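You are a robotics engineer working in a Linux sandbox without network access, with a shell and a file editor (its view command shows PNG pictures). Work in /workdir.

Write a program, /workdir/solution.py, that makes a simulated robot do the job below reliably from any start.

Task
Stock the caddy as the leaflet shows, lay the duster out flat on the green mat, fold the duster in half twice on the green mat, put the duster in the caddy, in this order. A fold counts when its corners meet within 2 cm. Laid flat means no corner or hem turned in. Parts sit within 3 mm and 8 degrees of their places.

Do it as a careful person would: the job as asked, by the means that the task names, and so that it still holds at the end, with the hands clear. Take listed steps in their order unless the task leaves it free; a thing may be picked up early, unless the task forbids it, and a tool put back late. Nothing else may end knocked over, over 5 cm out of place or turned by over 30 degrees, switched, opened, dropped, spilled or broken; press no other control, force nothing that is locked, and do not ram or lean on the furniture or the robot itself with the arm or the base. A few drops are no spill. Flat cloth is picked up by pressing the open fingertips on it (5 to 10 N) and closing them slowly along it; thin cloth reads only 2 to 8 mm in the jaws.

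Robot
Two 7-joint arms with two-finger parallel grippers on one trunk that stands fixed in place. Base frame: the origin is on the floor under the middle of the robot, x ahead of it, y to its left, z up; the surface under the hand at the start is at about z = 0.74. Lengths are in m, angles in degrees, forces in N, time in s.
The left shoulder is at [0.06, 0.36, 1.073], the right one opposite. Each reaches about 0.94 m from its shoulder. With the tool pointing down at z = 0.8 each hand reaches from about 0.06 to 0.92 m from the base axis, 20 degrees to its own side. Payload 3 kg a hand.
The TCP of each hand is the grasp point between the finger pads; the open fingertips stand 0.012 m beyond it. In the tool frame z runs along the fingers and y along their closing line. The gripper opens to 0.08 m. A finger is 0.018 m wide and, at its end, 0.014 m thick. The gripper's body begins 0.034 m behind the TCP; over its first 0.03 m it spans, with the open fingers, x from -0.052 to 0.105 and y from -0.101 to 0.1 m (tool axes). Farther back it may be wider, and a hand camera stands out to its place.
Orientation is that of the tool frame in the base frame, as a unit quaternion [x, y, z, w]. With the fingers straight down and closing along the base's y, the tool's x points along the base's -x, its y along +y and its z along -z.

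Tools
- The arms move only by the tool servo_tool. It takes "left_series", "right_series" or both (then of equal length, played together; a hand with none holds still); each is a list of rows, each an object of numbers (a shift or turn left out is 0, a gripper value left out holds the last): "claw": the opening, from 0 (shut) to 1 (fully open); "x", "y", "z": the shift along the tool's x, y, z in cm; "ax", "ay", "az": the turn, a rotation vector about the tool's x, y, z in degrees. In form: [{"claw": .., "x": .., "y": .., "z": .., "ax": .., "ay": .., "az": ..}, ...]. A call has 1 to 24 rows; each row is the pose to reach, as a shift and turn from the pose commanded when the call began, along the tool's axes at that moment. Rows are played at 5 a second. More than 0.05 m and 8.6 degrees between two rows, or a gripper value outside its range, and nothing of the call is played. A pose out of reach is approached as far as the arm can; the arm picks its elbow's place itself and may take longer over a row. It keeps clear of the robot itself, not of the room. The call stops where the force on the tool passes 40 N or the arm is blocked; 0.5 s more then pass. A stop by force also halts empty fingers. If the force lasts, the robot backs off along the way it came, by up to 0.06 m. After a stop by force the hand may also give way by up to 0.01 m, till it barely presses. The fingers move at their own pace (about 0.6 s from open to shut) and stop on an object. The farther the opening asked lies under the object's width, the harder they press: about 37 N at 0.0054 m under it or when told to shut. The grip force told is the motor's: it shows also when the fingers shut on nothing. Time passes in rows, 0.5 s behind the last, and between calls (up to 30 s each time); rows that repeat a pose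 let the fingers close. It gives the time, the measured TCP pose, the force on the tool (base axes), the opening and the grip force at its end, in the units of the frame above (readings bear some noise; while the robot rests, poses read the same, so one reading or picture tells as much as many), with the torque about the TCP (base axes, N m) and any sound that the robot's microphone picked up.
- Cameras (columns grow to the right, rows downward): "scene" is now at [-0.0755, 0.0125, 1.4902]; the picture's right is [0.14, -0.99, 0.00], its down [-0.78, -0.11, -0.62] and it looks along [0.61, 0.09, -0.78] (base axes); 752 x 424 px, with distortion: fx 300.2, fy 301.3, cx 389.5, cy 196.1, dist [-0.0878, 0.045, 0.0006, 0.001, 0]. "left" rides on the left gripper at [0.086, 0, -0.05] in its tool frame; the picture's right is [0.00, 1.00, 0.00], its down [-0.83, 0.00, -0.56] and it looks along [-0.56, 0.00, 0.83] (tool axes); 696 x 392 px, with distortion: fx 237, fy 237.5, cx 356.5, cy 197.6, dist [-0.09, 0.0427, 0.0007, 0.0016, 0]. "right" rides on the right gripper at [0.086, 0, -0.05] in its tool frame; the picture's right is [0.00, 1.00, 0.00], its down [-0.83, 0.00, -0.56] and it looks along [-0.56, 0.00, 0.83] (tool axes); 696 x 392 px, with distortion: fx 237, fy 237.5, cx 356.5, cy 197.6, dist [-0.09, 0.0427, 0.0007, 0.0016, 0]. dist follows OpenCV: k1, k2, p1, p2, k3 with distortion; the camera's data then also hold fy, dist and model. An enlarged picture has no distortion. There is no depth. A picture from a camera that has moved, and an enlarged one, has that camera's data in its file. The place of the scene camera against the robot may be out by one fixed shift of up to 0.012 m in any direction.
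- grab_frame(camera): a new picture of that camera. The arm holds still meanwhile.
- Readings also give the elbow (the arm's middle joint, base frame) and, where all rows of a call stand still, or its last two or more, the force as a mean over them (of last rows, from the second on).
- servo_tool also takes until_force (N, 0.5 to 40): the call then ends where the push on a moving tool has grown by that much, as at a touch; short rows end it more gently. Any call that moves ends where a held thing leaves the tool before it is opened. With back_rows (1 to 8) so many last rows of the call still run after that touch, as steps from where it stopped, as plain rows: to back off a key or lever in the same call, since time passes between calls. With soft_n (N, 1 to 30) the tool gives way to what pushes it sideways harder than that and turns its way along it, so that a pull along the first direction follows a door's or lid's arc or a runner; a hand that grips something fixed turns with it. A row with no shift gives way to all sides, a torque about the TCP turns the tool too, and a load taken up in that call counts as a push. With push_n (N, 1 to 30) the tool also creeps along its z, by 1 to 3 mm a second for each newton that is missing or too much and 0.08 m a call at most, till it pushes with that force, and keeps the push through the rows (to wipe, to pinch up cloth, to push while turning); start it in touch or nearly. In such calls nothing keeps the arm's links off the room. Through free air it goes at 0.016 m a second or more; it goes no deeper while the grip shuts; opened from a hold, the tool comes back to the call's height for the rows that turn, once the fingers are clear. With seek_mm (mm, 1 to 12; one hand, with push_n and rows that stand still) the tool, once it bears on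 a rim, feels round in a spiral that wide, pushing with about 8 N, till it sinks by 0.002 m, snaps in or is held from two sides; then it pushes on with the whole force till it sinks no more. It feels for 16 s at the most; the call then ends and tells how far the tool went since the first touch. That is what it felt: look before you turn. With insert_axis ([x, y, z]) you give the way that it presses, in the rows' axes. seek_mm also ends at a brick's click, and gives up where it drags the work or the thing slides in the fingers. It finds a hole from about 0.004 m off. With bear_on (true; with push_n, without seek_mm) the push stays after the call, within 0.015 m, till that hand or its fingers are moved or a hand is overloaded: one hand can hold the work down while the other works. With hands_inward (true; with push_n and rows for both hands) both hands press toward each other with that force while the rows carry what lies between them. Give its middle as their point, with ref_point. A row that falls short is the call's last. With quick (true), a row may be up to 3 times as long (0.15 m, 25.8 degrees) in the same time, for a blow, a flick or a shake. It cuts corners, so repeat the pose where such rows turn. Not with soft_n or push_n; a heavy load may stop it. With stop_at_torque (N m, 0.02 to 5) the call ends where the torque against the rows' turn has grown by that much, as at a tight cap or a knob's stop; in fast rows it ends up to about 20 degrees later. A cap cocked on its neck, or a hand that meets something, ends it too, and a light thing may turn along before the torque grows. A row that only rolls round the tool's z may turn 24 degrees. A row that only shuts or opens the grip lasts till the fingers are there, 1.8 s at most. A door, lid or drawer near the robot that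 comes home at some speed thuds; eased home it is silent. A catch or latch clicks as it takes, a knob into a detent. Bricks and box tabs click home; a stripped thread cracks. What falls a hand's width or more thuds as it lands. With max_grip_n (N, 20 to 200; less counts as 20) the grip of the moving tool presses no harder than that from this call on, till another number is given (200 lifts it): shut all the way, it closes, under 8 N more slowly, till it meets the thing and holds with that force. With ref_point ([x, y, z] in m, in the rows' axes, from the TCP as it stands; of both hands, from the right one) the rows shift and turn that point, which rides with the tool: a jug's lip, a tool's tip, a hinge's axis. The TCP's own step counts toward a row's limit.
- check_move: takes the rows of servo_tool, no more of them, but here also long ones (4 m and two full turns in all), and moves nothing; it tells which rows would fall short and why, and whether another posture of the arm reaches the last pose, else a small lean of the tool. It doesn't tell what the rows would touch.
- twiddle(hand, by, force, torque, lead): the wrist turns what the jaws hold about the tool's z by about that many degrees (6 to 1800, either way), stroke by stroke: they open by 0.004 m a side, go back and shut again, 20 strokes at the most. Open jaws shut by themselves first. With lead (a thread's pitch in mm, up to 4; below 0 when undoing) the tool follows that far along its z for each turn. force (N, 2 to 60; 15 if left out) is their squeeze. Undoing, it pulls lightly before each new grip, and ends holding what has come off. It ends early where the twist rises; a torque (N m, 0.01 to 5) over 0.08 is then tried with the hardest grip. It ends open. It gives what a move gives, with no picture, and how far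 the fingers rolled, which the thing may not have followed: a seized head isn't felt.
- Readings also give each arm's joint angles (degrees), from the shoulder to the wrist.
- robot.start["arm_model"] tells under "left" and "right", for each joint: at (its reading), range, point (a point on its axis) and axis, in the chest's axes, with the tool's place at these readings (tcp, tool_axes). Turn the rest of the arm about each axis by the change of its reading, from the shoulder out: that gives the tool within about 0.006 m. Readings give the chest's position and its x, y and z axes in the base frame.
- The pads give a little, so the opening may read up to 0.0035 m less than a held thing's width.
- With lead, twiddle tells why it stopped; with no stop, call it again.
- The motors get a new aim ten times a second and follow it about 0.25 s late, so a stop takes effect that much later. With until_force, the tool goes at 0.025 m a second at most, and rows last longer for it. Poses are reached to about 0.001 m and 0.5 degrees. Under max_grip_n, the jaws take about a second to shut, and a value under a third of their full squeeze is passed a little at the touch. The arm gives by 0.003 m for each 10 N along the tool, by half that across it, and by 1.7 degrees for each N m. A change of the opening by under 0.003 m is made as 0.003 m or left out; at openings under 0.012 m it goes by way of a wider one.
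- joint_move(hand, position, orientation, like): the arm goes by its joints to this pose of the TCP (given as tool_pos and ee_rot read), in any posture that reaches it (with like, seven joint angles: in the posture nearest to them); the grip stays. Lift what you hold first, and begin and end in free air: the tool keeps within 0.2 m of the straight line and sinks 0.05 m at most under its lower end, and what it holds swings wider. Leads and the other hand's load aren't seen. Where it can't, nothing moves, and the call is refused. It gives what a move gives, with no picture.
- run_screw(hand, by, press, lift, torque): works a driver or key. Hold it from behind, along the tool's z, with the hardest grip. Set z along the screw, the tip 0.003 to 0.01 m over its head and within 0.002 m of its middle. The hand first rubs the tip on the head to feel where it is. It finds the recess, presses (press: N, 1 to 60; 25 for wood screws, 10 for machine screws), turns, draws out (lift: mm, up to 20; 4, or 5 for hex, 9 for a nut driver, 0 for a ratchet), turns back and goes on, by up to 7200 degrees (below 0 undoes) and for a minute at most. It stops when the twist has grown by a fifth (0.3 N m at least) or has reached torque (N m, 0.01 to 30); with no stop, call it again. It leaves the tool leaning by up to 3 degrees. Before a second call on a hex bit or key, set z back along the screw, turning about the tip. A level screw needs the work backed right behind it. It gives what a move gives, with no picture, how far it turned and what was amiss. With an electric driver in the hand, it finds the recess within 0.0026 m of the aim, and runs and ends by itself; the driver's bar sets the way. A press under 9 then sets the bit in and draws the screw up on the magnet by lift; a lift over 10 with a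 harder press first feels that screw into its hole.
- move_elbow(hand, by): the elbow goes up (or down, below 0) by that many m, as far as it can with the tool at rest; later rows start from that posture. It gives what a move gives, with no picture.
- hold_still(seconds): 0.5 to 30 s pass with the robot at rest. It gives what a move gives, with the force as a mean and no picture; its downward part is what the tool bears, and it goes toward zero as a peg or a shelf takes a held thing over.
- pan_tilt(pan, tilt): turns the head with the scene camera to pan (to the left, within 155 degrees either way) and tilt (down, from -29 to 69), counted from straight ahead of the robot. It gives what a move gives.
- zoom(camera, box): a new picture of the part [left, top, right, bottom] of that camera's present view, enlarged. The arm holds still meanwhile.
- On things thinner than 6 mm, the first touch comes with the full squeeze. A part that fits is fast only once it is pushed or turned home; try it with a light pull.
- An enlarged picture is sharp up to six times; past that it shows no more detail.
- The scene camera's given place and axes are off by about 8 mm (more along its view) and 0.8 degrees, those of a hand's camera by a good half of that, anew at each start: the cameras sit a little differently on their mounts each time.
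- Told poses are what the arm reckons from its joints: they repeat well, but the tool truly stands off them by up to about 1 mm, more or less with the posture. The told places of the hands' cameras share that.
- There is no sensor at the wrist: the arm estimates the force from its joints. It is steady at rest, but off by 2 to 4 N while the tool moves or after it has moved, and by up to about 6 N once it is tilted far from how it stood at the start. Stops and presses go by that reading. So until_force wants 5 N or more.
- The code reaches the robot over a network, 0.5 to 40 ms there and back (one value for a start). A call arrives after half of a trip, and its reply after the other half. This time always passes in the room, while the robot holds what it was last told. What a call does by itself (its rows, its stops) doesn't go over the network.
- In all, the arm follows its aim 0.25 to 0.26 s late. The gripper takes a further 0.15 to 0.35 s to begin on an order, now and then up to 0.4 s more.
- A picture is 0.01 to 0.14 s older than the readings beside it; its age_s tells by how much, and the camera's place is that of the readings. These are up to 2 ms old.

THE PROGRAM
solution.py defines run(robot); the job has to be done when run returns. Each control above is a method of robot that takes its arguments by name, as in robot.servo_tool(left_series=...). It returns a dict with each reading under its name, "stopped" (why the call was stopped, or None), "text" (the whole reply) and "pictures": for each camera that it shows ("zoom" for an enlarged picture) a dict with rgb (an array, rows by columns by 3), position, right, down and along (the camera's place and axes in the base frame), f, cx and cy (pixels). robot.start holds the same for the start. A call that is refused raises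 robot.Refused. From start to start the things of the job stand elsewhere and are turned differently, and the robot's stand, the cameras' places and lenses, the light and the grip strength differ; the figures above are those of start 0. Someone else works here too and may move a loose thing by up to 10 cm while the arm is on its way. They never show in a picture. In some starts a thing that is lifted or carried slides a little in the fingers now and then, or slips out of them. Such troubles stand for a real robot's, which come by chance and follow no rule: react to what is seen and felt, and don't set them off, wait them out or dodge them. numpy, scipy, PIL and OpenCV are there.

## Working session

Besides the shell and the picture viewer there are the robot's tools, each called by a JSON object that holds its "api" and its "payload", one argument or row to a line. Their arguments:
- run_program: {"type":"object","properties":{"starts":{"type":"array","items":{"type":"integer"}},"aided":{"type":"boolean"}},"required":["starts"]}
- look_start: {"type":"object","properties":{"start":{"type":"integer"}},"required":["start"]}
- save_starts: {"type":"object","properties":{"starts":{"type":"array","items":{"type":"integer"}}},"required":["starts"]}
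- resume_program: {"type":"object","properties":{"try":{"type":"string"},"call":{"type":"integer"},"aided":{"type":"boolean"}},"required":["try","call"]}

Start 0 reads:
t: 0.0
left_tool_pos: [0.1335, 0.7729, 0.9862]
left_ee_rot: [0.001, 1.0, 0.0, 0.0]
left_ft_force: [0.0, 0.0, 0.0]
left_moment: [0.0, 0.0, 0.0]
left_width: 0.0799
left_grip_force: 0.1
left_joint angles: [-80.2, -15.1, 0.4, 148.9, 0.1, 46.3, -80.0]
left_elbow: [0.0601, 0.3572, 1.3999]
right_tool_pos: [0.5745, -0.0313, 0.9893]
right_ee_rot: [0.0, 1.0, 0.0, 0.0]
right_ft_force: [0.0, 0.0, 0.0]
right_moment: [0.0, 0.0, 0.0]
right_width: 0.0799
right_grip_force: 0.0
right_joint angles: [28.3, 15.4, 4.6, 110.7, -1.5, 53.9, 33.6]
right_elbow: [0.2009, -0.2771, 1.3559]
chest position: [0.0001, -0.0, 1.0732]
chest axes: [[1.0, 0.0, 0.0], [0.0, 1.0, 0.0], [0.0, 0.0, 1.0]]
head pan, tilt: [8.0, 51.7]
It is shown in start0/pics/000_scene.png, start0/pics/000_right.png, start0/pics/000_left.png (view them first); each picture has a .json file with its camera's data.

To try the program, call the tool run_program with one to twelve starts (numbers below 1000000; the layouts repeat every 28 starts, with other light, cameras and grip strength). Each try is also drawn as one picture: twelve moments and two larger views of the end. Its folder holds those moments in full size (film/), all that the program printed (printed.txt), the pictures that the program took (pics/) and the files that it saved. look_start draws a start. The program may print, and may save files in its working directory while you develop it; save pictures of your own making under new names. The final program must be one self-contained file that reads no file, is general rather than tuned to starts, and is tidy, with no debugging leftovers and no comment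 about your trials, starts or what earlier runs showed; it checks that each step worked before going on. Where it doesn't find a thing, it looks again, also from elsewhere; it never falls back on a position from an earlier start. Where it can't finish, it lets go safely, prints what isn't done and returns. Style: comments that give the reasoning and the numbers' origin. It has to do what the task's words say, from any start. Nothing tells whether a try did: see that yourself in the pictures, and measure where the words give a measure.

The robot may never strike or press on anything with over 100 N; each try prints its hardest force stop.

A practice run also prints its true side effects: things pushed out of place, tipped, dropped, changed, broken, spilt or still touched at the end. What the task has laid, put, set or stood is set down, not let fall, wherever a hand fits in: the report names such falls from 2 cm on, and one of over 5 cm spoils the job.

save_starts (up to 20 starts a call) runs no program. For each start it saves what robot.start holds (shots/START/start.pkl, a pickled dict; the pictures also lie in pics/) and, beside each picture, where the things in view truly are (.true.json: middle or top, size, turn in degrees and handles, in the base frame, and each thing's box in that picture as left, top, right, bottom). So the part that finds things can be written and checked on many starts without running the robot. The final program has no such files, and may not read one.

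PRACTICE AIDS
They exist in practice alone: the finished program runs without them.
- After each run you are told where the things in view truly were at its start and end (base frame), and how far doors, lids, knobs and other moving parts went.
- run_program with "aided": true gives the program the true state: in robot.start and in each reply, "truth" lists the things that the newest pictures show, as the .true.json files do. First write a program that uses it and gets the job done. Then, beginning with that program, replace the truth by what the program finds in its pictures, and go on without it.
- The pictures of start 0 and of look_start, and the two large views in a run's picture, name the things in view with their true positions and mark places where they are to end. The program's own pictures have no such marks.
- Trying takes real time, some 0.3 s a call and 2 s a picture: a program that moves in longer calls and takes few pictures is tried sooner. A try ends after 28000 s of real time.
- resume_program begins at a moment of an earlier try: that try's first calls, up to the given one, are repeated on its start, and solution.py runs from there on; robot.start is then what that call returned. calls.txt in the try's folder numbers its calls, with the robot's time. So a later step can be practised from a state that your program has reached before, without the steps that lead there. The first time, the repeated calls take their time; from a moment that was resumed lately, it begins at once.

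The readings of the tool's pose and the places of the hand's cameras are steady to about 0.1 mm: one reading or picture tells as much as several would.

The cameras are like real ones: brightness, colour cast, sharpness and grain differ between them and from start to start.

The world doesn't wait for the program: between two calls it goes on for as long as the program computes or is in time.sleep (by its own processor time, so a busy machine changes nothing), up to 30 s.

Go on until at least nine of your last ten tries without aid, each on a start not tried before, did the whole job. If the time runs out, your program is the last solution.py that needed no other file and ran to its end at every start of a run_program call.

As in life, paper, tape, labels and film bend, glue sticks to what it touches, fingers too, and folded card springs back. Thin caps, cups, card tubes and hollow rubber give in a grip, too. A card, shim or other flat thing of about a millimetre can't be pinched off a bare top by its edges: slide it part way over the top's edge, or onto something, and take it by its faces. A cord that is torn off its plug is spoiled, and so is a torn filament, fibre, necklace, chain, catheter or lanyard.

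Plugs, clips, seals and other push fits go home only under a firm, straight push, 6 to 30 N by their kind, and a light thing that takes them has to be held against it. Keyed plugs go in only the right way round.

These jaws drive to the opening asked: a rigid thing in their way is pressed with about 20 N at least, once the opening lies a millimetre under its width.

```bash
cd /workdir; ls -laR . | head -50; cat start0/pics/*.json; nproc; free -g; python3 -c "import sys, cv2, numpy, scipy; print(sys.version, cv2.__version__, numpy.__version__, scipy.__version__)"
```

```text
.:
total 16
drwxr-xr-x  4 agent agent 4096 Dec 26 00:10 .
drwxr-xr-x 22 root  root  4096 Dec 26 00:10 ..
drwxr-xr-x  2 agent agent 4096 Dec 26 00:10 pics
drwxr-xr-x  3 agent agent 4096 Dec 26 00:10 start0

./pics:
total 8
drwxr-xr-x 2 agent agent 4096 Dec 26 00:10 .
drwxr-xr-x 4 agent agent 4096 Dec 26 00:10 ..

./start0:
total 12
drwxr-xr-x 3 agent agent 4096 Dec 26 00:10 .
drwxr-xr-x 4 agent agent 4096 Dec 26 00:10 ..
drwxr-xr-x 2 agent agent 4096 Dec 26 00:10 pics

./start0/pics:
total 1244
drwxr-xr-x 2 agent agent   4096 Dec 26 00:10 .
drwxr-xr-x 3 agent agent   4096 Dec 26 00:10 ..
-rw-r--r-- 1 agent agent    271 Jan  1  1970 000_left.json
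-rw-r--r-- 1 agent agent 358474 Jan  1  1970 000_left.png
-rw-r--r-- 1 agent agent    273 Jan  1  1970 000_right.json
-rw-r--r-- 1 agent agent 421205 Jan  1  1970 000_right.png
-rw-r--r-- 1 agent agent    273 Jan  1  1970 000_scene.json
-rw-r--r-- 1 agent agent 470541 Jan  1  1970 000_scene.png
{"position": [0.0469, 0.7724, 1.0372], "right": [0.0027, 1.0, -0.0001], "down": [0.8278, -0.0022, 0.561], "along": [0.561, -0.0016, -0.8278], "f": 237.0, "cx": 356.5, "cy": 197.6, "fy": 237.5, "dist": [-0.09, 0.0427, 0.0007, 0.0016, 0], "model": "radial", "age_s": 0.052}{"position": [0.4885, -0.0312, 1.0411], "right": [0.0014, 1.0, 0.0008], "down": [0.8272, -0.0017, 0.5619], "along": [0.5619, -0.0001, -0.8272], "f": 237.0, "cx": 356.5, "cy": 197.6, "fy": 237.5, "dist": [-0.09, 0.0427, 0.0007, 0.0016, 0], "model": "radial", "age_s": 0.039}{"position": [-0.0755, 0.0125, 1.4902], "right": [0.1397, -0.9902, 0.0], "down": [-0.7769, -0.1096, -0.62], "along": [0.6139, 0.0866, -0.7846], "f": 300.2, "cx": 389.5, "cy": 196.1, "fy": 301.3, "dist": [-0.0878, 0.045, 0.0006, 0.001, 0], "model": "radial", "age_s": 0.034}2
               total        used        free      shared  buff/cache   available
Mem:               3           0           3           0           0           3
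Swap:              0           0           0
3.13.15 (main, Aug  5 2026, 12:25:43) [GCC 15.3.0] 4.12.0 2.3.5 1.16.1
```

View /workdir/start0/pics/000_scene.png

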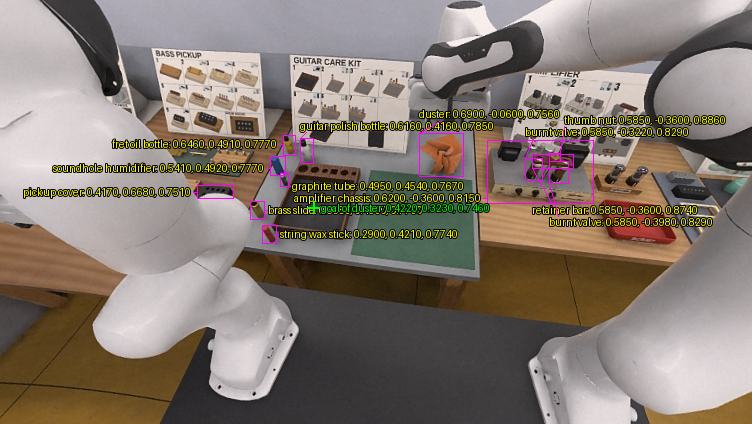

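View /workdir/start0/pics/000_right.png

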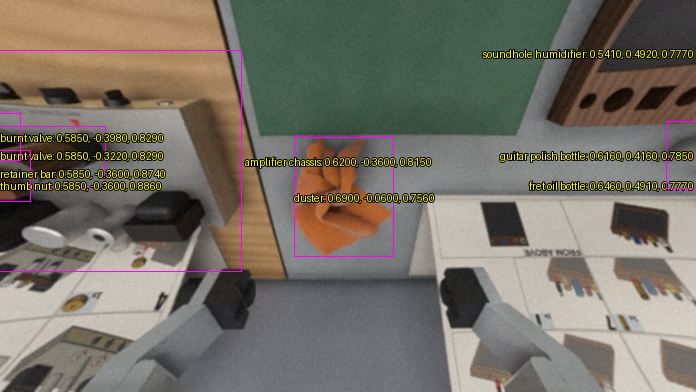

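View /workdir/start0/pics/000_left.png

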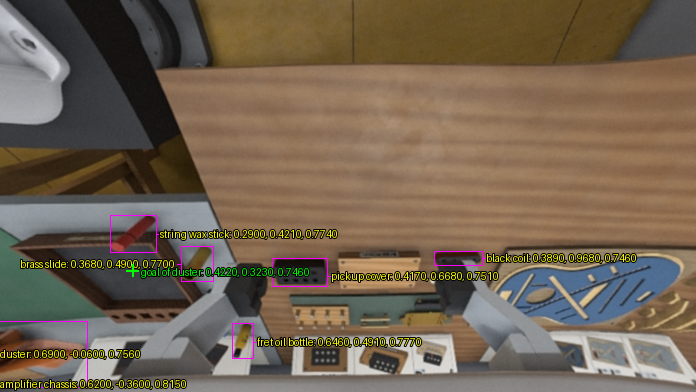

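{"api": "save_starts", "payload": {
  "starts": [0,1,2,3,4,5,6,7,8,9,10,11,12,13]
}}

```text
shots/0: start.pkl, pics/000_scene.true.json, pics/000_right.true.json, pics/000_left.true.json
shots/1: start.pkl, pics/000_scene.true.json, pics/000_right.true.json, pics/000_left.true.json
shots/2: start.pkl, pics/000_scene.true.json, pics/000_right.true.json, pics/000_left.true.json
shots/3: start.pkl, pics/000_scene.true.json, pics/000_right.true.json, pics/000_left.true.json
shots/4: start.pkl, pics/000_scene.true.json, pics/000_right.true.json, pics/000_left.true.json
shots/5: start.pkl, pics/000_scene.true.json, pics/000_right.true.json, pics/000_left.true.json
shots/6: start.pkl, pics/000_scene.true.json, pics/000_right.true.json, pics/000_left.true.json
shots/7: start.pkl, pics/000_scene.true.json, pics/000_right.true.json, pics/000_left.true.json
shots/8: start.pkl, pics/000_scene.true.json, pics/000_right.true.json, pics/000_left.true.json
shots/9: start.pkl, pics/000_scene.true.json, pics/000_right.true.json, pics/000_left.true.json
shots/10: start.pkl, pics/000_scene.true.json, pics/000_right.true.json, pics/000_left.true.json
shots/11: start.pkl, pics/000_scene.true.json, pics/000_right.true.json, pics/000_left.true.json
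shots/12: start.pkl, pics/000_scene.true.json, pics/000_right.true.json, pics/000_left.true.json
shots/13: start.pkl, pics/000_scene.true.json, pics/000_right.true.json, pics/000_left.true.json
```

{"api": "look_start", "payload": {
  "start": 1
}}

```text
t: 0.0
left_tool_pos: [0.3809, 0.4359, 1.005]
left_ee_rot: [0.0, 1.0, 0.0, 0.0]
left_ft_force: [0.0, 0.0, 0.0]
left_moment: [0.0, 0.0, 0.0]
left_width: 0.08
left_grip_force: 0.0
left_joint angles: [-15.0, -35.0, 1.8, 162.3, 1.3, 52.7, -14.3]
left_elbow: [-0.0491, 0.3281, 1.379]
right_tool_pos: [0.5629, 0.0179, 1.038]
right_ee_rot: [0.0, 1.0, -0.001, 0.0]
right_ft_force: [0.0, 0.0, 0.0]
right_moment: [0.0, 0.0, 0.0]
right_width: 0.08
right_grip_force: 0.0
right_joint angles: [32.5, 15.6, 4.9, 102.9, -1.6, 61.6, 37.9]
right_elbow: [0.1951, -0.266, 1.3551]
chest position: [-0.0001, -0.0001, 1.073]
chest axes: [[1.0, 0.0, 0.0], [0.0, 1.0, 0.0], [0.0, 0.0, 1.0]]
head pan, tilt: [18.8, 54.3]
pictures: runs/002_start1/pics/000_scene.png, runs/002_start1/pics/000_right.png, runs/002_start1/pics/000_left.png
```

```bash
cd /workdir; python3 -c "
import pickle, json
s=pickle.load(open('shots/0/start.pkl','rb'))
for k,v in s.items():
    if k=='pictures':
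        for c,p in v.items(): print(c,{a:(b.shape if a=='rgb' else b) for a,b in p.items()})
    else: print(k, v)
for c in ['scene','right','left']:
    print(c); print(open(f'shots/0/pics/000_{c}.true.json').read())
"
```

```text
stopped None
text t: 0.0
left_tool_pos: [0.1335, 0.7729, 0.9862]
left_ee_rot: [0.001, 1.0, 0.0, 0.0]
left_ft_force: [0.0, 0.0, 0.0]
left_moment: [0.0, 0.0, 0.0]
left_width: 0.0799
left_grip_force: 0.1
left_joint angles: [-80.2, -15.1, 0.4, 148.9, 0.1, 46.3, -80.0]
left_elbow: [0.0601, 0.3572, 1.3999]
right_tool_pos: [0.5745, -0.0313, 0.9893]
right_ee_rot: [0.0, 1.0, 0.0, 0.0]
right_ft_force: [0.0, 0.0, 0.0]
right_moment: [0.0, 0.0, 0.0]
right_width: 0.0799
right_grip_force: 0.0
right_joint angles: [28.3, 15.4, 4.6, 110.7, -1.5, 53.9, 33.6]
right_elbow: [0.2009, -0.2771, 1.3559]
chest position: [0.0001, -0.0, 1.0732]
chest axes: [[1.0, 0.0, 0.0], [0.0, 1.0, 0.0], [0.0, 0.0, 1.0]]
head pan, tilt: [8.0, 51.7]
t 0.0
left_tool_pos [0.1335, 0.7729, 0.9862]
left_ee_rot [0.001, 1.0, 0.0, 0.0]
left_ft_force [0.0, 0.0, 0.0]
left_moment [0.0, 0.0, 0.0]
left_width 0.0799
left_grip_force 0.1
left_joint angles [-80.2, -15.1, 0.4, 148.9, 0.1, 46.3, -80.0]
left_elbow [0.0601, 0.3572, 1.3999]
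right_tool_pos [0.5745, -0.0313, 0.9893]
right_ee_rot [0.0, 1.0, 0.0, 0.0]
right_ft_force [0.0, 0.0, 0.0]
right_moment [0.0, 0.0, 0.0]
right_width 0.0799
right_grip_force 0.0
right_joint angles [28.3, 15.4, 4.6, 110.7, -1.5, 53.9, 33.6]
right_elbow [0.2009, -0.2771, 1.3559]
chest position [0.0001, -0.0, 1.0732]
chest axes [[1.0, 0.0, 0.0], [0.0, 1.0, 0.0], [0.0, 0.0, 1.0]]
head pan, tilt [8.0, 51.7]
scene {'position': array([-0.0755,  0.0125,  1.4902]), 'right': array([ 0.1397, -0.9902,  0.    ]), 'down': array([-0.7769, -0.1096, -0.62  ]), 'along': array([ 0.6139,  0.0866, -0.7846]), 'f': 300.2, 'cx': 389.5, 'cy': 196.1, 'fy': 301.3, 'dist': array([-0.0878,  0.045 ,  0.0006,  0.001 ,  0.    ]), 'model': 'radial', 'age_s': 0.034, 'rgb': (424, 752, 3)}
right {'position': array([ 0.4885, -0.0312,  1.0411]), 'right': array([1.4e-03, 1.0e+00, 8.0e-04]), 'down': array([ 0.8272, -0.0017,  0.5619]), 'along': array([ 5.619e-01, -1.000e-04, -8.272e-01]), 'f': 237.0, 'cx': 356.5, 'cy': 197.6, 'fy': 237.5, 'dist': array([-0.09  ,  0.0427,  0.0007,  0.0016,  0.    ]), 'model': 'radial', 'age_s': 0.039, 'rgb': (392, 696, 3)}
left {'position': array([0.0469, 0.7724, 1.0372]), 'right': array([ 2.7e-03,  1.0e+00, -1.0e-04]), 'down': array([ 0.8278, -0.0022,  0.561 ]), 'along': array([ 0.561 , -0.0016, -0.8278]), 'f': 237.0, 'cx': 356.5, 'cy': 197.6, 'fy': 237.5, 'dist': array([-0.09  ,  0.0427,  0.0007,  0.0016,  0.    ]), 'model': 'radial', 'age_s': 0.052, 'rgb': (392, 696, 3)}
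arm_model {'left': {'at': [-80.24, -15.07, 0.37, 148.87, 0.11, 46.26, -80.02], 'range': [[-164.0, 164.0], [-99.0, 99.0], [-164.0, 164.0], [6.0, 174.0], [-164.0, 164.0], [-33.0, 179.0], [-209.0, 119.0]], 'point': [[0.06, 0.36, 0.0], [0.06, 0.36, 0.0], [0.0461, 0.279, 0.3051], [0.0601, 0.3574, 0.3266], [0.1185, 0.6866, 0.1204], [0.1185, 0.6866, 0.1204], [0.1338, 0.7731, 0.0133]], 'axis': [[0.0, 0.0, -1.0], [-0.9855, 0.1695, 0.0], [0.0441, 0.2563, -0.9656], [-0.9844, 0.1757, 0.0017], [-0.1257, -0.7108, 0.6921], [-0.9847, 0.1744, 0.0003], [0.0005, 0.0009, 1.0]], 'slides': [False, False, False, False, False, False, False], 'tcp': [0.1337, 0.773, -0.0867], 'tool_axes': [[-1.0, 0.0011, 0.0005], [0.0011, 1.0, -0.0009], [-0.0005, -0.0009, -1.0]]}, 'right': {'at': [28.28, 15.45, 4.58, 110.68, -1.52, 53.89, 33.56], 'range': [[-164.0, 164.0], [-99.0, 99.0], [-164.0, 164.0], [6.0, 174.0], [-164.0, 164.0], [-33.0, 179.0], [-209.0, 119.0]], 'point': [[0.06, -0.36, 0.0], [0.06, -0.36, 0.0], [0.1341, -0.3201, 0.3046], [0.2008, -0.2768, 0.2827], [0.501, -0.0801, 0.1232], [0.501, -0.0801, 0.1232], [0.5744, -0.0314, 0.0163]], 'axis': [[0.0, 0.0, 1.0], [-0.4737, 0.8807, 0.0], [0.2346, 0.1262, 0.9639], [-0.54, 0.8414, 0.0213], [0.6734, 0.447, -0.5888], [-0.5532, 0.8331, -0.0001], [0.0006, 0.0002, -1.0]], 'slides': [False, False, False, False, False, False, False], 'tcp': [0.5745, -0.0313, -0.0837], 'tool_axes': [[-1.0, -0.0004, -0.0006], [-0.0004, 1.0, 0.0002], [0.0006, 0.0002, -1.0]]}}
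scene
{"time_s": 0.0, "things": [{"name": "graphite tube", "centre": [0.495, 0.454, 0.767], "size": [0.015, 0.015, 0.054], "yaw": -4.0, "tilt": 0, "foot_top_z": [0.74, 0.794], "box": [280, 173, 288, 186]}, {"name": "brass slide", "centre": [0.368, 0.49, 0.77], "size": [0.024, 0.024, 0.06], "yaw": 4.0, "tilt": 0, "foot_top_z": [0.74, 0.8], "box": [250, 201, 264, 219]}, {"name": "fret oil bottle", "centre": [0.646, 0.491, 0.777], "size": [0.026, 0.026, 0.074], "yaw": -171.0, "tilt": 0, "foot_top_z": [0.74, 0.814], "box": [283, 135, 295, 155]}, {"name": "string wax stick", "centre": [0.29, 0.421, 0.774], "size": [0.018, 0.018, 0.068], "yaw": -73.0, "tilt": 0, "foot_top_z": [0.74, 0.808], "box": [262, 225, 276, 243]}, {"name": "guitar polish bottle", "centre": [0.616, 0.416, 0.785], "size": [0.032, 0.032, 0.09], "yaw": 46.0, "tilt": 0, "foot_top_z": [0.74, 0.83], "box": [300, 138, 313, 163]}, {"name": "soundhole humidifier", "centre": [0.541, 0.492, 0.777], "size": [0.021, 0.021, 0.074], "yaw": 73.0, "tilt": 0, "foot_top_z": [0.74, 0.814], "box": [270, 156, 285, 175]}, {"name": "duster", "centre": [0.69, -0.06, 0.756], "corners": [[0.599, -0.012, 0.75], [0.614, -0.091, 0.749], [0.811, -0.088, 0.741], [0.726, 0.032, 0.745]], "top_z": 0.801, "own_corners": [[0.599, -0.012, 0.75], [0.599, -0.071, 0.744], [0.789, -0.057, 0.741], [0.726, 0.032, 0.745]], "lies_open": 0.31, "box": [419, 133, 463, 176]}, {"name": "green mat", "top": [0.437, 0.017, 0.742], "size": [0.34, 0.32], "yaw": 90.0}, {"name": "caddy", "top": [0.422, 0.323, 0.746], "size": [0.194, 0.19], "yaw": 90.0}, {"name": "burnt valve", "centre": [0.585, -0.322, 0.829], "size": [0.032, 0.032, 0.086], "yaw": -90.0, "tilt": 0, "foot_top_z": [0.786, 0.872], "box": [525, 158, 542, 180]}, {"name": "thumb nut", "centre": [0.585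, -0.36, 0.886], "size": [0.026, 0.026, 0.015], "yaw": -90.0, "tilt": 0, "foot_top_z": [0.878, 0.893], "box": [549, 153, 560, 161]}, {"name": "retainer bar", "centre": [0.585, -0.36, 0.874], "size": [0.112, 0.032, 0.008], "yaw": -90.0, "tilt": 0, "foot_top_z": [0.87, 0.878], "box": [532, 154, 573, 168]}, {"name": "pickup cover", "centre": [0.417, 0.668, 0.751], "size": [0.096, 0.052, 0.022], "yaw": -90.0, "tilt": 0, "foot_top_z": [0.74, 0.761], "box": [197, 185, 233, 198]}, {"name": "amplifier chassis", "centre": [0.62, -0.36, 0.815], "size": [0.3, 0.174, 0.15], "yaw": -90.0, "tilt": 0, "foot_top_z": [0.74, 0.89], "box": [487, 140, 593, 203]}, {"name": "burnt valve", "centre": [0.585, -0.398, 0.829], "size": [0.032, 0.032, 0.086], "yaw": -90.0, "tilt": 0, "foot_top_z": [0.786, 0.872], "box": [549, 161, 568, 183]}, {"name": "black coil", "centre": [0.389, 0.968, 0.746], "size": [0.088, 0.022, 0.013], "yaw": -90.0, "tilt": 0, "foot_top_z": [0.74, 0.753]}]}
right
{"time_s": 0.0, "things": [{"name": "graphite tube", "centre": [0.495, 0.454, 0.767], "size": [0.015, 0.015, 0.054], "yaw": -4.0, "tilt": 0, "foot_top_z": [0.74, 0.794]}, {"name": "brass slide", "centre": [0.368, 0.49, 0.77], "size": [0.024, 0.024, 0.06], "yaw": 4.0, "tilt": 0, "foot_top_z": [0.74, 0.8]}, {"name": "fret oil bottle", "centre": [0.646, 0.491, 0.777], "size": [0.026, 0.026, 0.074], "yaw": -171.0, "tilt": 0, "foot_top_z": [0.74, 0.814], "box": [720, 165, 933, 202]}, {"name": "string wax stick", "centre": [0.29, 0.421, 0.774], "size": [0.018, 0.018, 0.068], "yaw": -73.0, "tilt": 0, "foot_top_z": [0.74, 0.808]}, {"name": "guitar polish bottle", "centre": [0.616, 0.416, 0.785], "size": [0.032, 0.032, 0.09], "yaw": 46.0, "tilt": 0, "foot_top_z": [0.74, 0.83], "box": [666, 121, 900, 188]}, {"name": "soundhole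 humidifier", "centre": [0.541, 0.492, 0.777], "size": [0.021, 0.021, 0.074], "yaw": 73.0, "tilt": 0, "foot_top_z": [0.74, 0.814], "box": [879, 33, 961, 78]}, {"name": "duster", "centre": [0.69, -0.06, 0.756], "corners": [[0.599, -0.012, 0.75], [0.614, -0.091, 0.749], [0.811, -0.088, 0.741], [0.726, 0.032, 0.745]], "top_z": 0.801, "own_corners": [[0.599, -0.012, 0.75], [0.599, -0.071, 0.744], [0.789, -0.057, 0.741], [0.726, 0.032, 0.745]], "lies_open": 0.31, "box": [294, 137, 393, 256]}, {"name": "green mat", "top": [0.437, 0.017, 0.742], "size": [0.34, 0.32], "yaw": 90.0}, {"name": "caddy", "top": [0.422, 0.323, 0.746], "size": [0.194, 0.19], "yaw": 90.0}, {"name": "burnt valve", "centre": [0.585, -0.322, 0.829], "size": [0.032, 0.032, 0.086], "yaw": -90.0, "tilt": 0, "foot_top_z": [0.786, 0.872], "box": [-47, 126, 105, 187]}, {"name": "thumb nut", "centre": [0.585, -0.36, 0.886], "size": [0.026, 0.026, 0.015], "yaw": -90.0, "tilt": 0, "foot_top_z": [0.878, 0.893], "box": [-211, 166, -108, 211]}, {"name": "retainer bar", "centre": [0.585, -0.36, 0.874], "size": [0.112, 0.032, 0.008], "yaw": -90.0, "tilt": 0, "foot_top_z": [0.87, 0.878], "box": [-213, 150, 30, 201]}, {"name": "pickup cover", "centre": [0.417, 0.668, 0.751], "size": [0.096, 0.052, 0.022], "yaw": -90.0, "tilt": 0, "foot_top_z": [0.74, 0.761]}, {"name": "amplifier chassis", "centre": [0.62, -0.36, 0.815], "size": [0.3, 0.174, 0.15], "yaw": -90.0, "tilt": 0, "foot_top_z": [0.74, 0.89], "box": [-235, 50, 241, 271]}, {"name": "burnt valve", "centre": [0.585, -0.398, 0.829], "size": [0.032, 0.032, 0.086], "yaw": -90.0, "tilt": 0, "foot_top_z": [0.786, 0.872], "box": [-218, 113, 20, 160]}, {"name": "black coil", "centre": [0.389, 0.968, 0.746], "size": [0.088, 0.022, 0.013], "yaw": -90.0, "tilt": 0, "foot_top_z":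 [0.74, 0.753]}]}
left
{"time_s": 0.0, "things": [{"name": "graphite tube", "centre": [0.495, 0.454, 0.767], "size": [0.015, 0.015, 0.054], "yaw": -4.0, "tilt": 0, "foot_top_z": [0.74, 0.794]}, {"name": "brass slide", "centre": [0.368, 0.49, 0.77], "size": [0.024, 0.024, 0.06], "yaw": 4.0, "tilt": 0, "foot_top_z": [0.74, 0.8], "box": [181, 246, 213, 281]}, {"name": "fret oil bottle", "centre": [0.646, 0.491, 0.777], "size": [0.026, 0.026, 0.074], "yaw": -171.0, "tilt": 0, "foot_top_z": [0.74, 0.814], "box": [232, 323, 253, 358]}, {"name": "string wax stick", "centre": [0.29, 0.421, 0.774], "size": [0.018, 0.018, 0.068], "yaw": -73.0, "tilt": 0, "foot_top_z": [0.74, 0.808], "box": [110, 215, 156, 252]}, {"name": "guitar polish bottle", "centre": [0.616, 0.416, 0.785], "size": [0.032, 0.032, 0.09], "yaw": 46.0, "tilt": 0, "foot_top_z": [0.74, 0.83]}, {"name": "soundhole humidifier", "centre": [0.541, 0.492, 0.777], "size": [0.021, 0.021, 0.074], "yaw": 73.0, "tilt": 0, "foot_top_z": [0.74, 0.814]}, {"name": "duster", "centre": [0.69, -0.06, 0.756], "corners": [[0.599, -0.012, 0.75], [0.614, -0.091, 0.749], [0.811, -0.088, 0.741], [0.726, 0.032, 0.745]], "top_z": 0.801, "own_corners": [[0.599, -0.012, 0.75], [0.599, -0.071, 0.744], [0.789, -0.057, 0.741], [0.726, 0.032, 0.745]], "lies_open": 0.31, "box": [-51, 321, 87, 387]}, {"name": "green mat", "top": [0.437, 0.017, 0.742], "size": [0.34, 0.32], "yaw": 90.0}, {"name": "caddy", "top": [0.422, 0.323, 0.746], "size": [0.194, 0.19], "yaw": 90.0}, {"name": "burnt valve", "centre": [0.585, -0.322, 0.829], "size": [0.032, 0.032, 0.086], "yaw": -90.0, "tilt": 0, "foot_top_z": [0.786, 0.872]}, {"name": "thumb nut", "centre": [0.585, -0.36, 0.886], "size": [0.026, 0.026, 0.015], "yaw": -90.0, "tilt": 0, "foot_top_z": [0.878, 0.893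]}, {"name": "retainer bar", "centre": [0.585, -0.36, 0.874], "size": [0.112, 0.032, 0.008], "yaw": -90.0, "tilt": 0, "foot_top_z": [0.87, 0.878]}, {"name": "pickup cover", "centre": [0.417, 0.668, 0.751], "size": [0.096, 0.052, 0.022], "yaw": -90.0, "tilt": 0, "foot_top_z": [0.74, 0.761], "box": [272, 258, 327, 286]}, {"name": "amplifier chassis", "centre": [0.62, -0.36, 0.815], "size": [0.3, 0.174, 0.15], "yaw": -90.0, "tilt": 0, "foot_top_z": [0.74, 0.89], "box": [-289, 323, -48, 475]}, {"name": "burnt valve", "centre": [0.585, -0.398, 0.829], "size": [0.032, 0.032, 0.086], "yaw": -90.0, "tilt": 0, "foot_top_z": [0.786, 0.872]}, {"name": "black coil", "centre": [0.389, 0.968, 0.746], "size": [0.088, 0.022, 0.013], "yaw": -90.0, "tilt": 0, "foot_top_z": [0.74, 0.753], "box": [434, 251, 482, 265]}]}
```

View /workdir/runs/002_start1/pics/000_scene.png

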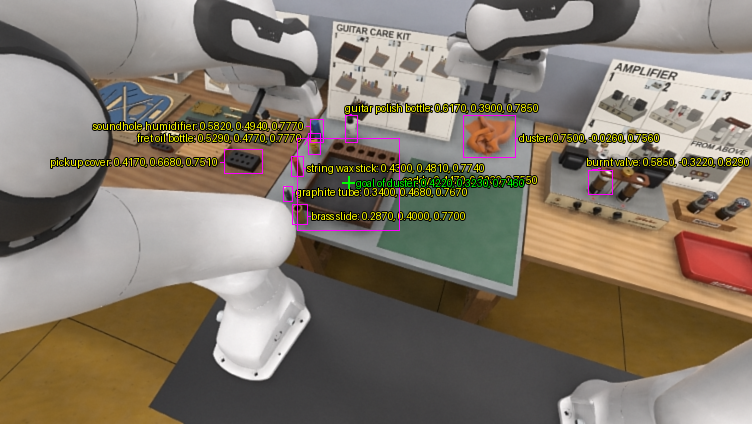

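{"api": "save_starts", "payload": {
  "starts": [14,15,16,17,18,19,20,21,22,23,24,25,26,27]
}}

```text
shots/14: start.pkl, pics/000_scene.true.json, pics/000_right.true.json, pics/000_left.true.json
shots/15: start.pkl, pics/000_scene.true.json, pics/000_right.true.json, pics/000_left.true.json
shots/16: start.pkl, pics/000_scene.true.json, pics/000_right.true.json, pics/000_left.true.json
shots/17: start.pkl, pics/000_scene.true.json, pics/000_right.true.json, pics/000_left.true.json
shots/18: start.pkl, pics/000_scene.true.json, pics/000_right.true.json, pics/000_left.true.json
shots/19: start.pkl, pics/000_scene.true.json, pics/000_right.true.json, pics/000_left.true.json
shots/20: start.pkl, pics/000_scene.true.json, pics/000_right.true.json, pics/000_left.true.json
shots/21: start.pkl, pics/000_scene.true.json, pics/000_right.true.json, pics/000_left.true.json
shots/22: start.pkl, pics/000_scene.true.json, pics/000_right.true.json, pics/000_left.true.json
shots/23: start.pkl, pics/000_scene.true.json, pics/000_right.true.json, pics/000_left.true.json
shots/24: start.pkl, pics/000_scene.true.json, pics/000_right.true.json, pics/000_left.true.json
shots/25: start.pkl, pics/000_scene.true.json, pics/000_right.true.json, pics/000_left.true.json
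shots/26: start.pkl, pics/000_scene.true.json, pics/000_right.true.json, pics/000_left.true.json
shots/27: start.pkl, pics/000_scene.true.json, pics/000_right.true.json, pics/000_left.true.json
```

```bash
cd /workdir; python3 -c "
import pickle, json, numpy as np
for i in range(28):
    s=pickle.load(open(f'shots/{i}/start.pkl','rb'))
    T={}
    for c in ['scene','right','left']:
        for t in json.load(open(f'shots/{i}/pics/000_{c}.true.json'))['things']:
            T[t['name']]=t
    print(i, 'L',s['left_tool_pos'],'R',s['right_tool_pos'],s['head pan, tilt'], s['pictures']['scene']['f'], s['pictures']['left']['f'], s['pictures']['right']['f'], s['pictures']['scene']['rgb'].shape, s['pictures']['left']['rgb'].shape)
    for n in sorted(T):
        t=T[n]
        if n in ('burnt valve','thumb nut','retainer bar','pickup cover','amplifier chassis','black coil'): continue
        print('    ',n,{k:v for k,v in t.items() if k not in ('name','box','tilt','foot_top_z','corners')})
" > layouts.txt; head -90 layouts.txt; grep -h "caddy\|green mat" layouts.txt | sort | uniq -c; grep duster layouts.txt; awk '{print $1,$2}' layouts.txt | grep -v '^[0-9]' | sort | uniq -c
```

```text
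0 L [0.1335, 0.7729, 0.9862] R [0.5745, -0.0313, 0.9893] [8.0, 51.7] 300.2 237.0 237.0 (424, 752, 3) (392, 696, 3)
     brass slide {'centre': [0.368, 0.49, 0.77], 'size': [0.024, 0.024, 0.06], 'yaw': 4.0}
     caddy {'top': [0.422, 0.323, 0.746], 'size': [0.194, 0.19], 'yaw': 90.0}
     duster {'centre': [0.69, -0.06, 0.756], 'top_z': 0.801, 'own_corners': [[0.599, -0.012, 0.75], [0.599, -0.071, 0.744], [0.789, -0.057, 0.741], [0.726, 0.032, 0.745]], 'lies_open': 0.31}
     fret oil bottle {'centre': [0.646, 0.491, 0.777], 'size': [0.026, 0.026, 0.074], 'yaw': -171.0}
     graphite tube {'centre': [0.495, 0.454, 0.767], 'size': [0.015, 0.015, 0.054], 'yaw': -4.0}
     green mat {'top': [0.437, 0.017, 0.742], 'size': [0.34, 0.32], 'yaw': 90.0}
     guitar polish bottle {'centre': [0.616, 0.416, 0.785], 'size': [0.032, 0.032, 0.09], 'yaw': 46.0}
     soundhole humidifier {'centre': [0.541, 0.492, 0.777], 'size': [0.021, 0.021, 0.074], 'yaw': 73.0}
     string wax stick {'centre': [0.29, 0.421, 0.774], 'size': [0.018, 0.018, 0.068], 'yaw': -73.0}
1 L [0.3809, 0.4359, 1.005] R [0.5629, 0.0179, 1.038] [18.8, 54.3] 330.7 237.0 237.0 (424, 752, 3) (392, 696, 3)
     brass slide {'centre': [0.287, 0.4, 0.77], 'size': [0.024, 0.024, 0.06], 'yaw': -102.0}
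     caddy {'centre': [0.447, 0.323, 0.755], 'size': [0.21, 0.256, 0.03], 'yaw': -90.0}
     duster {'centre': [0.75, -0.026, 0.756], 'top_z': 0.801, 'own_corners': [[0.706, 0.028, 0.741], [0.672, -0.032, 0.746], [0.851, -0.085, 0.741], [0.789, 0.06, 0.743]], 'lies_open': 0.31}
     fret oil bottle {'centre': [0.529, 0.477, 0.777], 'size': [0.026, 0.026, 0.074], 'yaw': -50.0}
     graphite tube {'centre': [0.34, 0.468, 0.767], 'size': [0.015, 0.015, 0.054], 'yaw': 81.0}
     green mat {'top': [0.437, 0.017, 0.742], 'size': [0.34, 0.32], 'yaw': 90.0}
     guitar polish bottle {'centre': [0.617, 0.39, 0.785], 'size': [0.032, 0.032, 0.09], 'yaw': 44.0}
     pole piece {'centre': [0.547, 0.71, 0.76], 'size': [0.01, 0.01, 0.024], 'yaw': -90.0}
     soundhole humidifier {'centre': [0.582, 0.494, 0.777], 'size': [0.021, 0.021, 0.074], 'yaw': -107.0}
     string wax stick {'centre': [0.43, 0.481, 0.774], 'size': [0.018, 0.018, 0.068], 'yaw': 30.0}
2 L [0.4178, 0.5265, 1.0139] R [0.4792, 0.077, 1.0467] [37.2, 57.8] 397.8 237.0 237.0 (424, 752, 3) (392, 696, 3)
     brass slide {'centre': [0.341, 0.575, 0.77], 'size': [0.024, 0.024, 0.06], 'yaw': 46.0}
     caddy {'centre': [0.447, 0.423, 0.755], 'size': [0.21, 0.256, 0.03], 'yaw': -90.0}
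     duster {'centre': [0.748, 0.074, 0.76], 'top_z': 0.802, 'own_corners': [[0.673, 0.127, 0.741], [0.677, 0.07, 0.744], [0.845, 0.007, 0.741], [0.813, 0.14, 0.743]], 'lies_open': 0.29}
     fret oil bottle {'centre': [0.555, 0.57, 0.777], 'size': [0.026, 0.026, 0.074], 'yaw': -100.0}
     graphite tube {'centre': [0.292, 0.54, 0.767], 'size': [0.015, 0.015, 0.054], 'yaw': -44.0}
     green mat {'top': [0.437, 0.117, 0.742], 'size': [0.34, 0.32], 'yaw': 90.0}
     guitar polish bottle {'centre': [0.491, 0.599, 0.785], 'size': [0.032, 0.032, 0.09], 'yaw': -91.0}
     pole piece {'centre': [0.547, 0.777, 0.76], 'size': [0.01, 0.01, 0.024], 'yaw': -90.0}
     soundhole humidifier {'centre': [0.656, 0.535, 0.777], 'size': [0.021, 0.021, 0.074], 'yaw': -101.0}
     string wax stick {'centre': [0.615, 0.42, 0.774], 'size': [0.018, 0.018, 0.068], 'yaw': 86.0}
3 L [0.3381, 0.4534, 1.052] R [0.6045, 0.033, 1.0027] [25.6, 53.3] 309.1 237.0 237.0 (424, 752, 3) (392, 696, 3)
     brass slide {'centre': [0.293, 0.61, 0.77], 'size': [0.024, 0.024, 0.06], 'yaw': -137.0}
     caddy {'centre': [0.447, 0.423, 0.755], 'size': [0.21, 0.256, 0.03], 'yaw': -90.0}
     duster {'centre': [0.708, 0.075, 0.754], 'top_z': 0.79, 'own_corners': [[0.655, 0.1, 0.741], [0.63, 0.028, 0.741], [0.818, 0.053, 0.741], [0.767, 0.169, 0.743]], 'lies_open': 0.32}
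     fret oil bottle {'centre': [0.657, 0.544, 0.777], 'size': [0.026, 0.026, 0.074], 'yaw': 169.0}
     graphite tube {'centre': [0.574, 0.564, 0.767], 'size': [0.015, 0.015, 0.054], 'yaw': 92.0}
     green mat {'top': [0.437, 0.117, 0.742], 'size': [0.34, 0.32], 'yaw': 90.0}
     guitar polish bottle {'centre': [0.628, 0.478, 0.785], 'size': [0.032, 0.032, 0.09], 'yaw': -66.0}
     soundhole humidifier {'centre': [0.492, 0.576, 0.777], 'size': [0.021, 0.021, 0.074], 'yaw': 9.0}
     string wax stick {'centre': [0.637, 0.613, 0.774], 'size': [0.018, 0.018, 0.068], 'yaw': -113.0}
4 L [0.6591, -0.0348, 0.9935] R [0.4332, -0.4001, 1.0346] [-13.6, 50.8] 320.3 237.0 237.0 (424, 752, 3) (392, 696, 3)
     brass slide {'centre': [0.606, -0.001, 0.77], 'size': [0.024, 0.024, 0.06], 'yaw': -146.0}
     caddy {'centre': [0.686, -0.158, 0.755], 'size': [0.21, 0.256, 0.03], 'yaw': -135.0}
     duster {'centre': [0.606, -0.615, 0.755], 'top_z': 0.798, 'own_corners': [[0.597, -0.523, 0.741], [0.53, -0.555, 0.751], [0.644, -0.711, 0.741], [0.686, -0.566, 0.743]], 'lies_open': 0.35}
     fret oil bottle {'centre': [0.832, -0.066, 0.777], 'size': [0.026, 0.026, 0.074], 'yaw': 44.0}
     graphite tube {'centre': [0.631, 0.032, 0.767], 'size': [0.015, 0.015, 0.054], 'yaw': -47.0}
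     green mat {'top': [0.462, -0.368, 0.742], 'size': [0.34, 0.32], 'yaw': 45.0}
     guitar polish bottle {'centre': [0.793, 0.003, 0.785], 'size': [0.032, 0.032, 0.09], 'yaw': 98.0}
     pole piece {'centre': [1.007, 0.021, 0.76], 'size': [0.01, 0.01, 0.024], 'yaw': -135.0}
     soundhole humidifier {'centre': [0.817, -0.27, 0.777], 'size': [0.021, 0.021, 0.074], 'yaw': 14.0}
     string wax stick {'centre': [0.717, 0.066, 0.774], 'size': [0.018, 0.018, 0.068], 'yaw': -88.0}
5 L [0.2536, 0.7324, 1.0052] R [0.6196, 0.0221, 1.0371] [10.2, 51.8] 344.4 237.0 237.0 (424, 752, 3) (392, 696, 3)
     brass slide {'centre': [0.49, 0.474, 0.77], 'size': [0.024, 0.024, 0.06], 'yaw': -140.0}
     caddy {'top': [0.422, 0.323, 0.746], 'size': [0.194, 0.19], 'yaw': 90.0}
     duster {'centre': [0.684, -0.017, 0.754], 'top_z': 0.794, 'own_corners': [[0.626, 0.032, 0.741], [0.588, -0.039, 0.751], [0.789, -0.014, 0.741], [0.694, 0.076, 0.743]], 'lies_open': 0.34}
     fret oil bottle {'centre': [0.626, 0.355, 0.777], 'size': [0.026, 0.026, 0.074], 'yaw': 111.0}
     graphite tube {'centre': [0.637, 0.48, 0.767], 'size': [0.015, 0.015, 0.054], 'yaw': -71.0}
     green mat {'top': [0.437, 0.017, 0.742], 'size': [0.34, 0.32], 'yaw': 90.0}
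     guitar polish bottle {'centre': [0.411, 0.468, 0.785], 'size': [0.032, 0.032, 0.09], 'yaw': -171.0}
     leaflet {'centre': [0.793, 0.302, 0.873], 'size': [0.42, 0.193, 0.265], 'yaw': -90.0}
     pole piece {'centre': [0.547, 0.644, 0.76], 'size': [0.01, 0.01, 0.024], 'yaw': -90.0}
     soundhole humidifier {'centre': [0.637, 0.427, 0.777], 'size': [0.021, 0.021, 0.074], 'yaw': -179.0}
     string wax stick {'centre': [0.275, 0.37, 0.774], 'size': [0.018, 0.018, 0.068], 'yaw': 50.0}
6 L [0.4172, 0.4485, 1.0544] R [0.5538, 0.0252, 1.0501] [10.2, 51.9] 329.9 237.0 237.0 (424, 752, 3) (392, 696, 3)
     brass slide {'centre': [0.356, 0.464, 0.77], 'size': [0.024, 0.024, 0.06], 'yaw': -155.0}
     caddy {'centre': [0.447, 0.323, 0.755], 'size': [0.21, 0.256, 0.03], 'yaw': -90.0}
     duster {'centre': [0.758, -0.008, 0.756], 'top_z': 0.801, 'own_corners': [[0.698, 0.046, 0.741], [0.677, -0.02, 0.748], [0.875, -0.083, 0.741], [0.773, 0.089, 0.744]], 'lies_open': 0.32}
     fret oil bottle {'centre': [0.656, 0.5, 0.777], 'size': [0.026, 0.026, 0.074], 'yaw': -155.0}
     graphite tube {'centre': [0.62, 0.376, 0.767], 'size': [0.015, 0.015, 0.054], 'yaw': -152.0}
     green mat {'top': [0.437, 0.017, 0.742], 'size': [0.34, 0.32], 'yaw': 90.0}
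     guitar polish bottle {'centre': [0.421, 0.477, 0.785], 'size': [0.032, 0.032, 0.09], 'yaw': 12.0}
     pole piece {'centre': [0.597, 0.677, 0.76], 'size': [0.01, 0.01, 0.024], 'yaw': -90.0}
     soundhole humidifier {'centre': [0.654, 0.447, 0.777], 'size': [0.021, 0.021, 0.074], 'yaw': 18.0}
     string wax stick {'centre': [0.614, 0.291, 0.774], 'size': [0.018, 0.018, 0.068], 'yaw': 169.0}
7 L [0.4621, 0.5138, 1.0311] R [0.6123, 0.0136, 0.9975] [11.5, 49.6] 349.6 237.0 237.0 (424, 752, 3) (392, 696, 3)
     brass slide {'centre': [0.343, 0.46, 0.77], 'size': [0.024, 0.024, 0.06], 'yaw': 114.0}
     caddy {'centre': [0.497, 0.323, 0.755], 'size': [0.21, 0.256, 0.03], 'yaw': -90.0}
     duster {'centre': [0.778, -0.019, 0.756], 'top_z': 0.799, 'own_corners': [[0.716, 0.052, 0.743], [0.693, -0.016, 0.745], [0.875, -0.045, 0.741], [0.8, 0.076, 0.742]], 'lies_open': 0.33}
     fret oil bottle {'centre': [0.488, 0.495, 0.777], 'size': [0.026, 0.026, 0.074], 'yaw': -86.0}
     graphite tube {'centre': [0.416, 0.451, 0.767], 'size': [0.015, 0.015, 0.054], 'yaw': 87.0}
     green mat {'top': [0.487, 0.017, 0.742], 'size': [0.34, 0.32], 'yaw': 90.0}
     guitar polish bottle {'centre': [0.399, 0.494, 0.785], 'size': [0.032, 0.032, 0.09], 'yaw': -89.0}
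     pole piece {'centre': [0.647, 0.677, 0.76], 'size': [0.01, 0.01, 0.024], 'yaw': -90.0}
     soundhole humidifier {'centre': [0.616, 0.476, 0.777], 'size': [0.021, 0.021, 0.074], 'yaw': -87.0}
     string wax stick {'centre': [0.54, 0.474, 0.774], 'size': [0.018, 0.018, 0.068], 'yaw': 119.0}
8 L [0.2316, 0.7428, 0.9869] R [0.5531, -0.0398, 1.0025] [15.3, 52.4] 314.1 237.0 237.0 (424, 752, 3) (392, 696, 3)
     brass slide {'centre': [0.376, 0.491, 0.77], 'size': [0.024, 0.024, 0.06], 'yaw': -85.0}
     caddy {'top': [0.422, 0.323, 0.746], 'size': [0.194, 0.19], 'yaw': 90.0}
     12      caddy {'centre': [0.447, 0.323, 0.755], 'size': [0.21, 0.256, 0.03], 'yaw': -90.0}
      8      caddy {'centre': [0.447, 0.423, 0.755], 'size': [0.21, 0.256, 0.03], 'yaw': -90.0}
      1      caddy {'centre': [0.497, 0.323, 0.755], 'size': [0.21, 0.256, 0.03], 'yaw': -90.0}
      1      caddy {'centre': [0.497, 0.473, 0.755], 'size': [0.21, 0.256, 0.03], 'yaw': -90.0}
      1      caddy {'centre': [0.686, -0.158, 0.755], 'size': [0.21, 0.256, 0.03], 'yaw': -135.0}
      3      caddy {'top': [0.422, 0.323, 0.746], 'size': [0.194, 0.19], 'yaw': 90.0}
      1      caddy {'top': [0.422, 0.523, 0.746], 'size': [0.194, 0.19], 'yaw': 90.0}
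      1      caddy {'top': [0.472, 0.473, 0.746], 'size': [0.194, 0.19], 'yaw': 90.0}
     15      green mat {'top': [0.437, 0.017, 0.742], 'size': [0.34, 0.32], 'yaw': 90.0}
      8      green mat {'top': [0.437, 0.117, 0.742], 'size': [0.34, 0.32], 'yaw': 90.0}
      1      green mat {'top': [0.437, 0.217, 0.742], 'size': [0.34, 0.32], 'yaw': 90.0}
      1      green mat {'top': [0.462, -0.368, 0.742], 'size': [0.34, 0.32], 'yaw': 45.0}
      1      green mat {'top': [0.487, 0.017, 0.742], 'size': [0.34, 0.32], 'yaw': 90.0}
      2      green mat {'top': [0.487, 0.167, 0.742], 'size': [0.34, 0.32], 'yaw': 90.0}
     duster {'centre': [0.69, -0.06, 0.756], 'top_z': 0.801, 'own_corners': [[0.599, -0.012, 0.75], [0.599, -0.071, 0.744], [0.789, -0.057, 0.741], [0.726, 0.032, 0.745]], 'lies_open': 0.31}
     duster {'centre': [0.75, -0.026, 0.756], 'top_z': 0.801, 'own_corners': [[0.706, 0.028, 0.741], [0.672, -0.032, 0.746], [0.851, -0.085, 0.741], [0.789, 0.06, 0.743]], 'lies_open': 0.31}
     duster {'centre': [0.748, 0.074, 0.76], 'top_z': 0.802, 'own_corners': [[0.673, 0.127, 0.741], [0.677, 0.07, 0.744], [0.845, 0.007, 0.741], [0.813, 0.14, 0.743]], 'lies_open': 0.29}
     duster {'centre': [0.708, 0.075, 0.754], 'top_z': 0.79, 'own_corners': [[0.655, 0.1, 0.741], [0.63, 0.028, 0.741], [0.818, 0.053, 0.741], [0.767, 0.169, 0.743]], 'lies_open': 0.32}
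     duster {'centre': [0.606, -0.615, 0.755], 'top_z': 0.798, 'own_corners': [[0.597, -0.523, 0.741], [0.53, -0.555, 0.751], [0.644, -0.711, 0.741], [0.686, -0.566, 0.743]], 'lies_open': 0.35}
     duster {'centre': [0.684, -0.017, 0.754], 'top_z': 0.794, 'own_corners': [[0.626, 0.032, 0.741], [0.588, -0.039, 0.751], [0.789, -0.014, 0.741], [0.694, 0.076, 0.743]], 'lies_open': 0.34}
     duster {'centre': [0.758, -0.008, 0.756], 'top_z': 0.801, 'own_corners': [[0.698, 0.046, 0.741], [0.677, -0.02, 0.748], [0.875, -0.083, 0.741], [0.773, 0.089, 0.744]], 'lies_open': 0.32}
     duster {'centre': [0.778, -0.019, 0.756], 'top_z': 0.799, 'own_corners': [[0.716, 0.052, 0.743], [0.693, -0.016, 0.745], [0.875, -0.045, 0.741], [0.8, 0.076, 0.742]], 'lies_open': 0.33}
     duster {'centre': [0.753, -0.038, 0.756], 'top_z': 0.803, 'own_corners': [[0.696, 0.028, 0.741], [0.669, -0.048, 0.744], [0.854, -0.053, 0.741], [0.805, 0.043, 0.748]], 'lies_open': 0.29}
     duster {'centre': [0.694, 0.008, 0.755], 'top_z': 0.797, 'own_corners': [[0.612, 0.078, 0.755], [0.611, 0.015, 0.746], [0.778, -0.025, 0.741], [0.695, 0.099, 0.749]], 'lies_open': 0.33}
     duster {'centre': [0.734, -0.03, 0.753], 'top_z': 0.796, 'own_corners': [[0.704, 0.029, 0.741], [0.636, -0.013, 0.742], [0.817, -0.058, 0.744], [0.785, 0.049, 0.742]], 'lies_open': 0.34}
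     duster {'centre': [0.734, 0.07, 0.756], 'top_z': 0.802, 'own_corners': [[0.685, 0.096, 0.741], [0.635, 0.05, 0.753], [0.829, 0.048, 0.743], [0.755, 0.165, 0.742]], 'lies_open': 0.34}
     duster {'centre': [0.724, -0.028, 0.756], 'top_z': 0.788, 'own_corners': [[0.668, 0.055, 0.741], [0.635, -0.015, 0.758], [0.813, -0.08, 0.741], [0.763, 0.043, 0.741]], 'lies_open': 0.28}
     duster {'centre': [0.726, 0.054, 0.756], 'top_z': 0.801, 'own_corners': [[0.634, 0.076, 0.741], [0.658, 0.003, 0.742], [0.827, 0.077, 0.741], [0.729, 0.144, 0.749]], 'lies_open': 0.28}
     duster {'centre': [0.775, 0.093, 0.754], 'top_z': 0.798, 'own_corners': [[0.725, 0.155, 0.741], [0.673, 0.104, 0.752], [0.881, 0.059, 0.741], [0.804, 0.184, 0.742]], 'lies_open': 0.36}
     duster {'centre': [0.795, 0.123, 0.756], 'top_z': 0.803, 'own_corners': [[0.753, 0.192, 0.741], [0.712, 0.139, 0.75], [0.892, 0.085, 0.741], [0.846, 0.201, 0.744]], 'lies_open': 0.3}
     duster {'centre': [0.686, -0.015, 0.756], 'top_z': 0.801, 'own_corners': [[0.617, 0.051, 0.742], [0.591, -0.024, 0.748], [0.78, -0.017, 0.741], [0.713, 0.072, 0.746]], 'lies_open': 0.3}
     duster {'centre': [0.727, -0.053, 0.756], 'top_z': 0.8, 'own_corners': [[0.664, 0.008, 0.741], [0.636, -0.062, 0.752], [0.821, -0.047, 0.741], [0.771, 0.024, 0.744]], 'lies_open': 0.27}
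     duster {'centre': [0.709, 0.076, 0.756], 'top_z': 0.797, 'own_corners': [[0.634, 0.108, 0.741], [0.621, 0.023, 0.755], [0.793, 0.101, 0.741], [0.71, 0.161, 0.743]], 'lies_open': 0.28}
     duster {'centre': [0.705, -0.035, 0.756], 'top_z': 0.8, 'own_corners': [[0.654, 0.038, 0.741], [0.603, -0.033, 0.747], [0.806, -0.081, 0.741], [0.785, 0.028, 0.742]], 'lies_open': 0.3}
     duster {'centre': [0.72, 0.078, 0.755], 'top_z': 0.798, 'own_corners': [[0.651, 0.129, 0.744], [0.623, 0.054, 0.747], [0.816, 0.08, 0.742], [0.71, 0.166, 0.743]], 'lies_open': 0.33}
     duster {'centre': [0.706, -0.032, 0.754], 'top_z': 0.8, 'own_corners': [[0.644, -0.019, 0.741], [0.621, -0.081, 0.75], [0.787, 0.005, 0.741], [0.707, 0.07, 0.742]], 'lies_open': 0.33}
     duster {'centre': [0.738, 0.061, 0.756], 'top_z': 0.804, 'own_corners': [[0.652, 0.095, 0.741], [0.655, 0.021, 0.75], [0.819, 0.094, 0.741], [0.759, 0.147, 0.742]], 'lies_open': 0.28}
     duster {'centre': [0.696, 0.164, 0.755], 'top_z': 0.802, 'own_corners': [[0.643, 0.24, 0.741], [0.604, 0.177, 0.747], [0.795, 0.106, 0.741], [0.738, 0.237, 0.742]], 'lies_open': 0.29}
     duster {'centre': [0.706, 0.091, 0.755], 'top_z': 0.794, 'own_corners': [[0.628, 0.124, 0.741], [0.635, 0.019, 0.741], [0.813, 0.073, 0.741], [0.76, 0.185, 0.744]], 'lies_open': 0.35}
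     duster {'centre': [0.719, -0.046, 0.755], 'top_z': 0.802, 'own_corners': [[0.638, -0.018, 0.741], [0.631, -0.098, 0.749], [0.791, -0.014, 0.742], [0.722, 0.047, 0.743]], 'lies_open': 0.3}
     duster {'centre': [0.75, -0.053, 0.753], 'top_z': 0.797, 'own_corners': [[0.688, 0.013, 0.742], [0.656, -0.062, 0.749], [0.863, -0.071, 0.741], [0.768, 0.036, 0.742]], 'lies_open': 0.33}
     duster {'centre': [0.691, -0.017, 0.755], 'top_z': 0.796, 'own_corners': [[0.642, 0.038, 0.741], [0.604, -0.038, 0.751], [0.793, -0.01, 0.742], [0.69, 0.078, 0.743]], 'lies_open': 0.31}
     28 brass slide
     23 caddy {'centre':
      5 caddy {'top':
     28 duster {'centre':
     28 fret oil
     28 graphite tube
     28 green mat
     28 guitar polish
      5 leaflet {'centre':
     22 pole piece
     28 soundhole humidifier
     28 string wax
```

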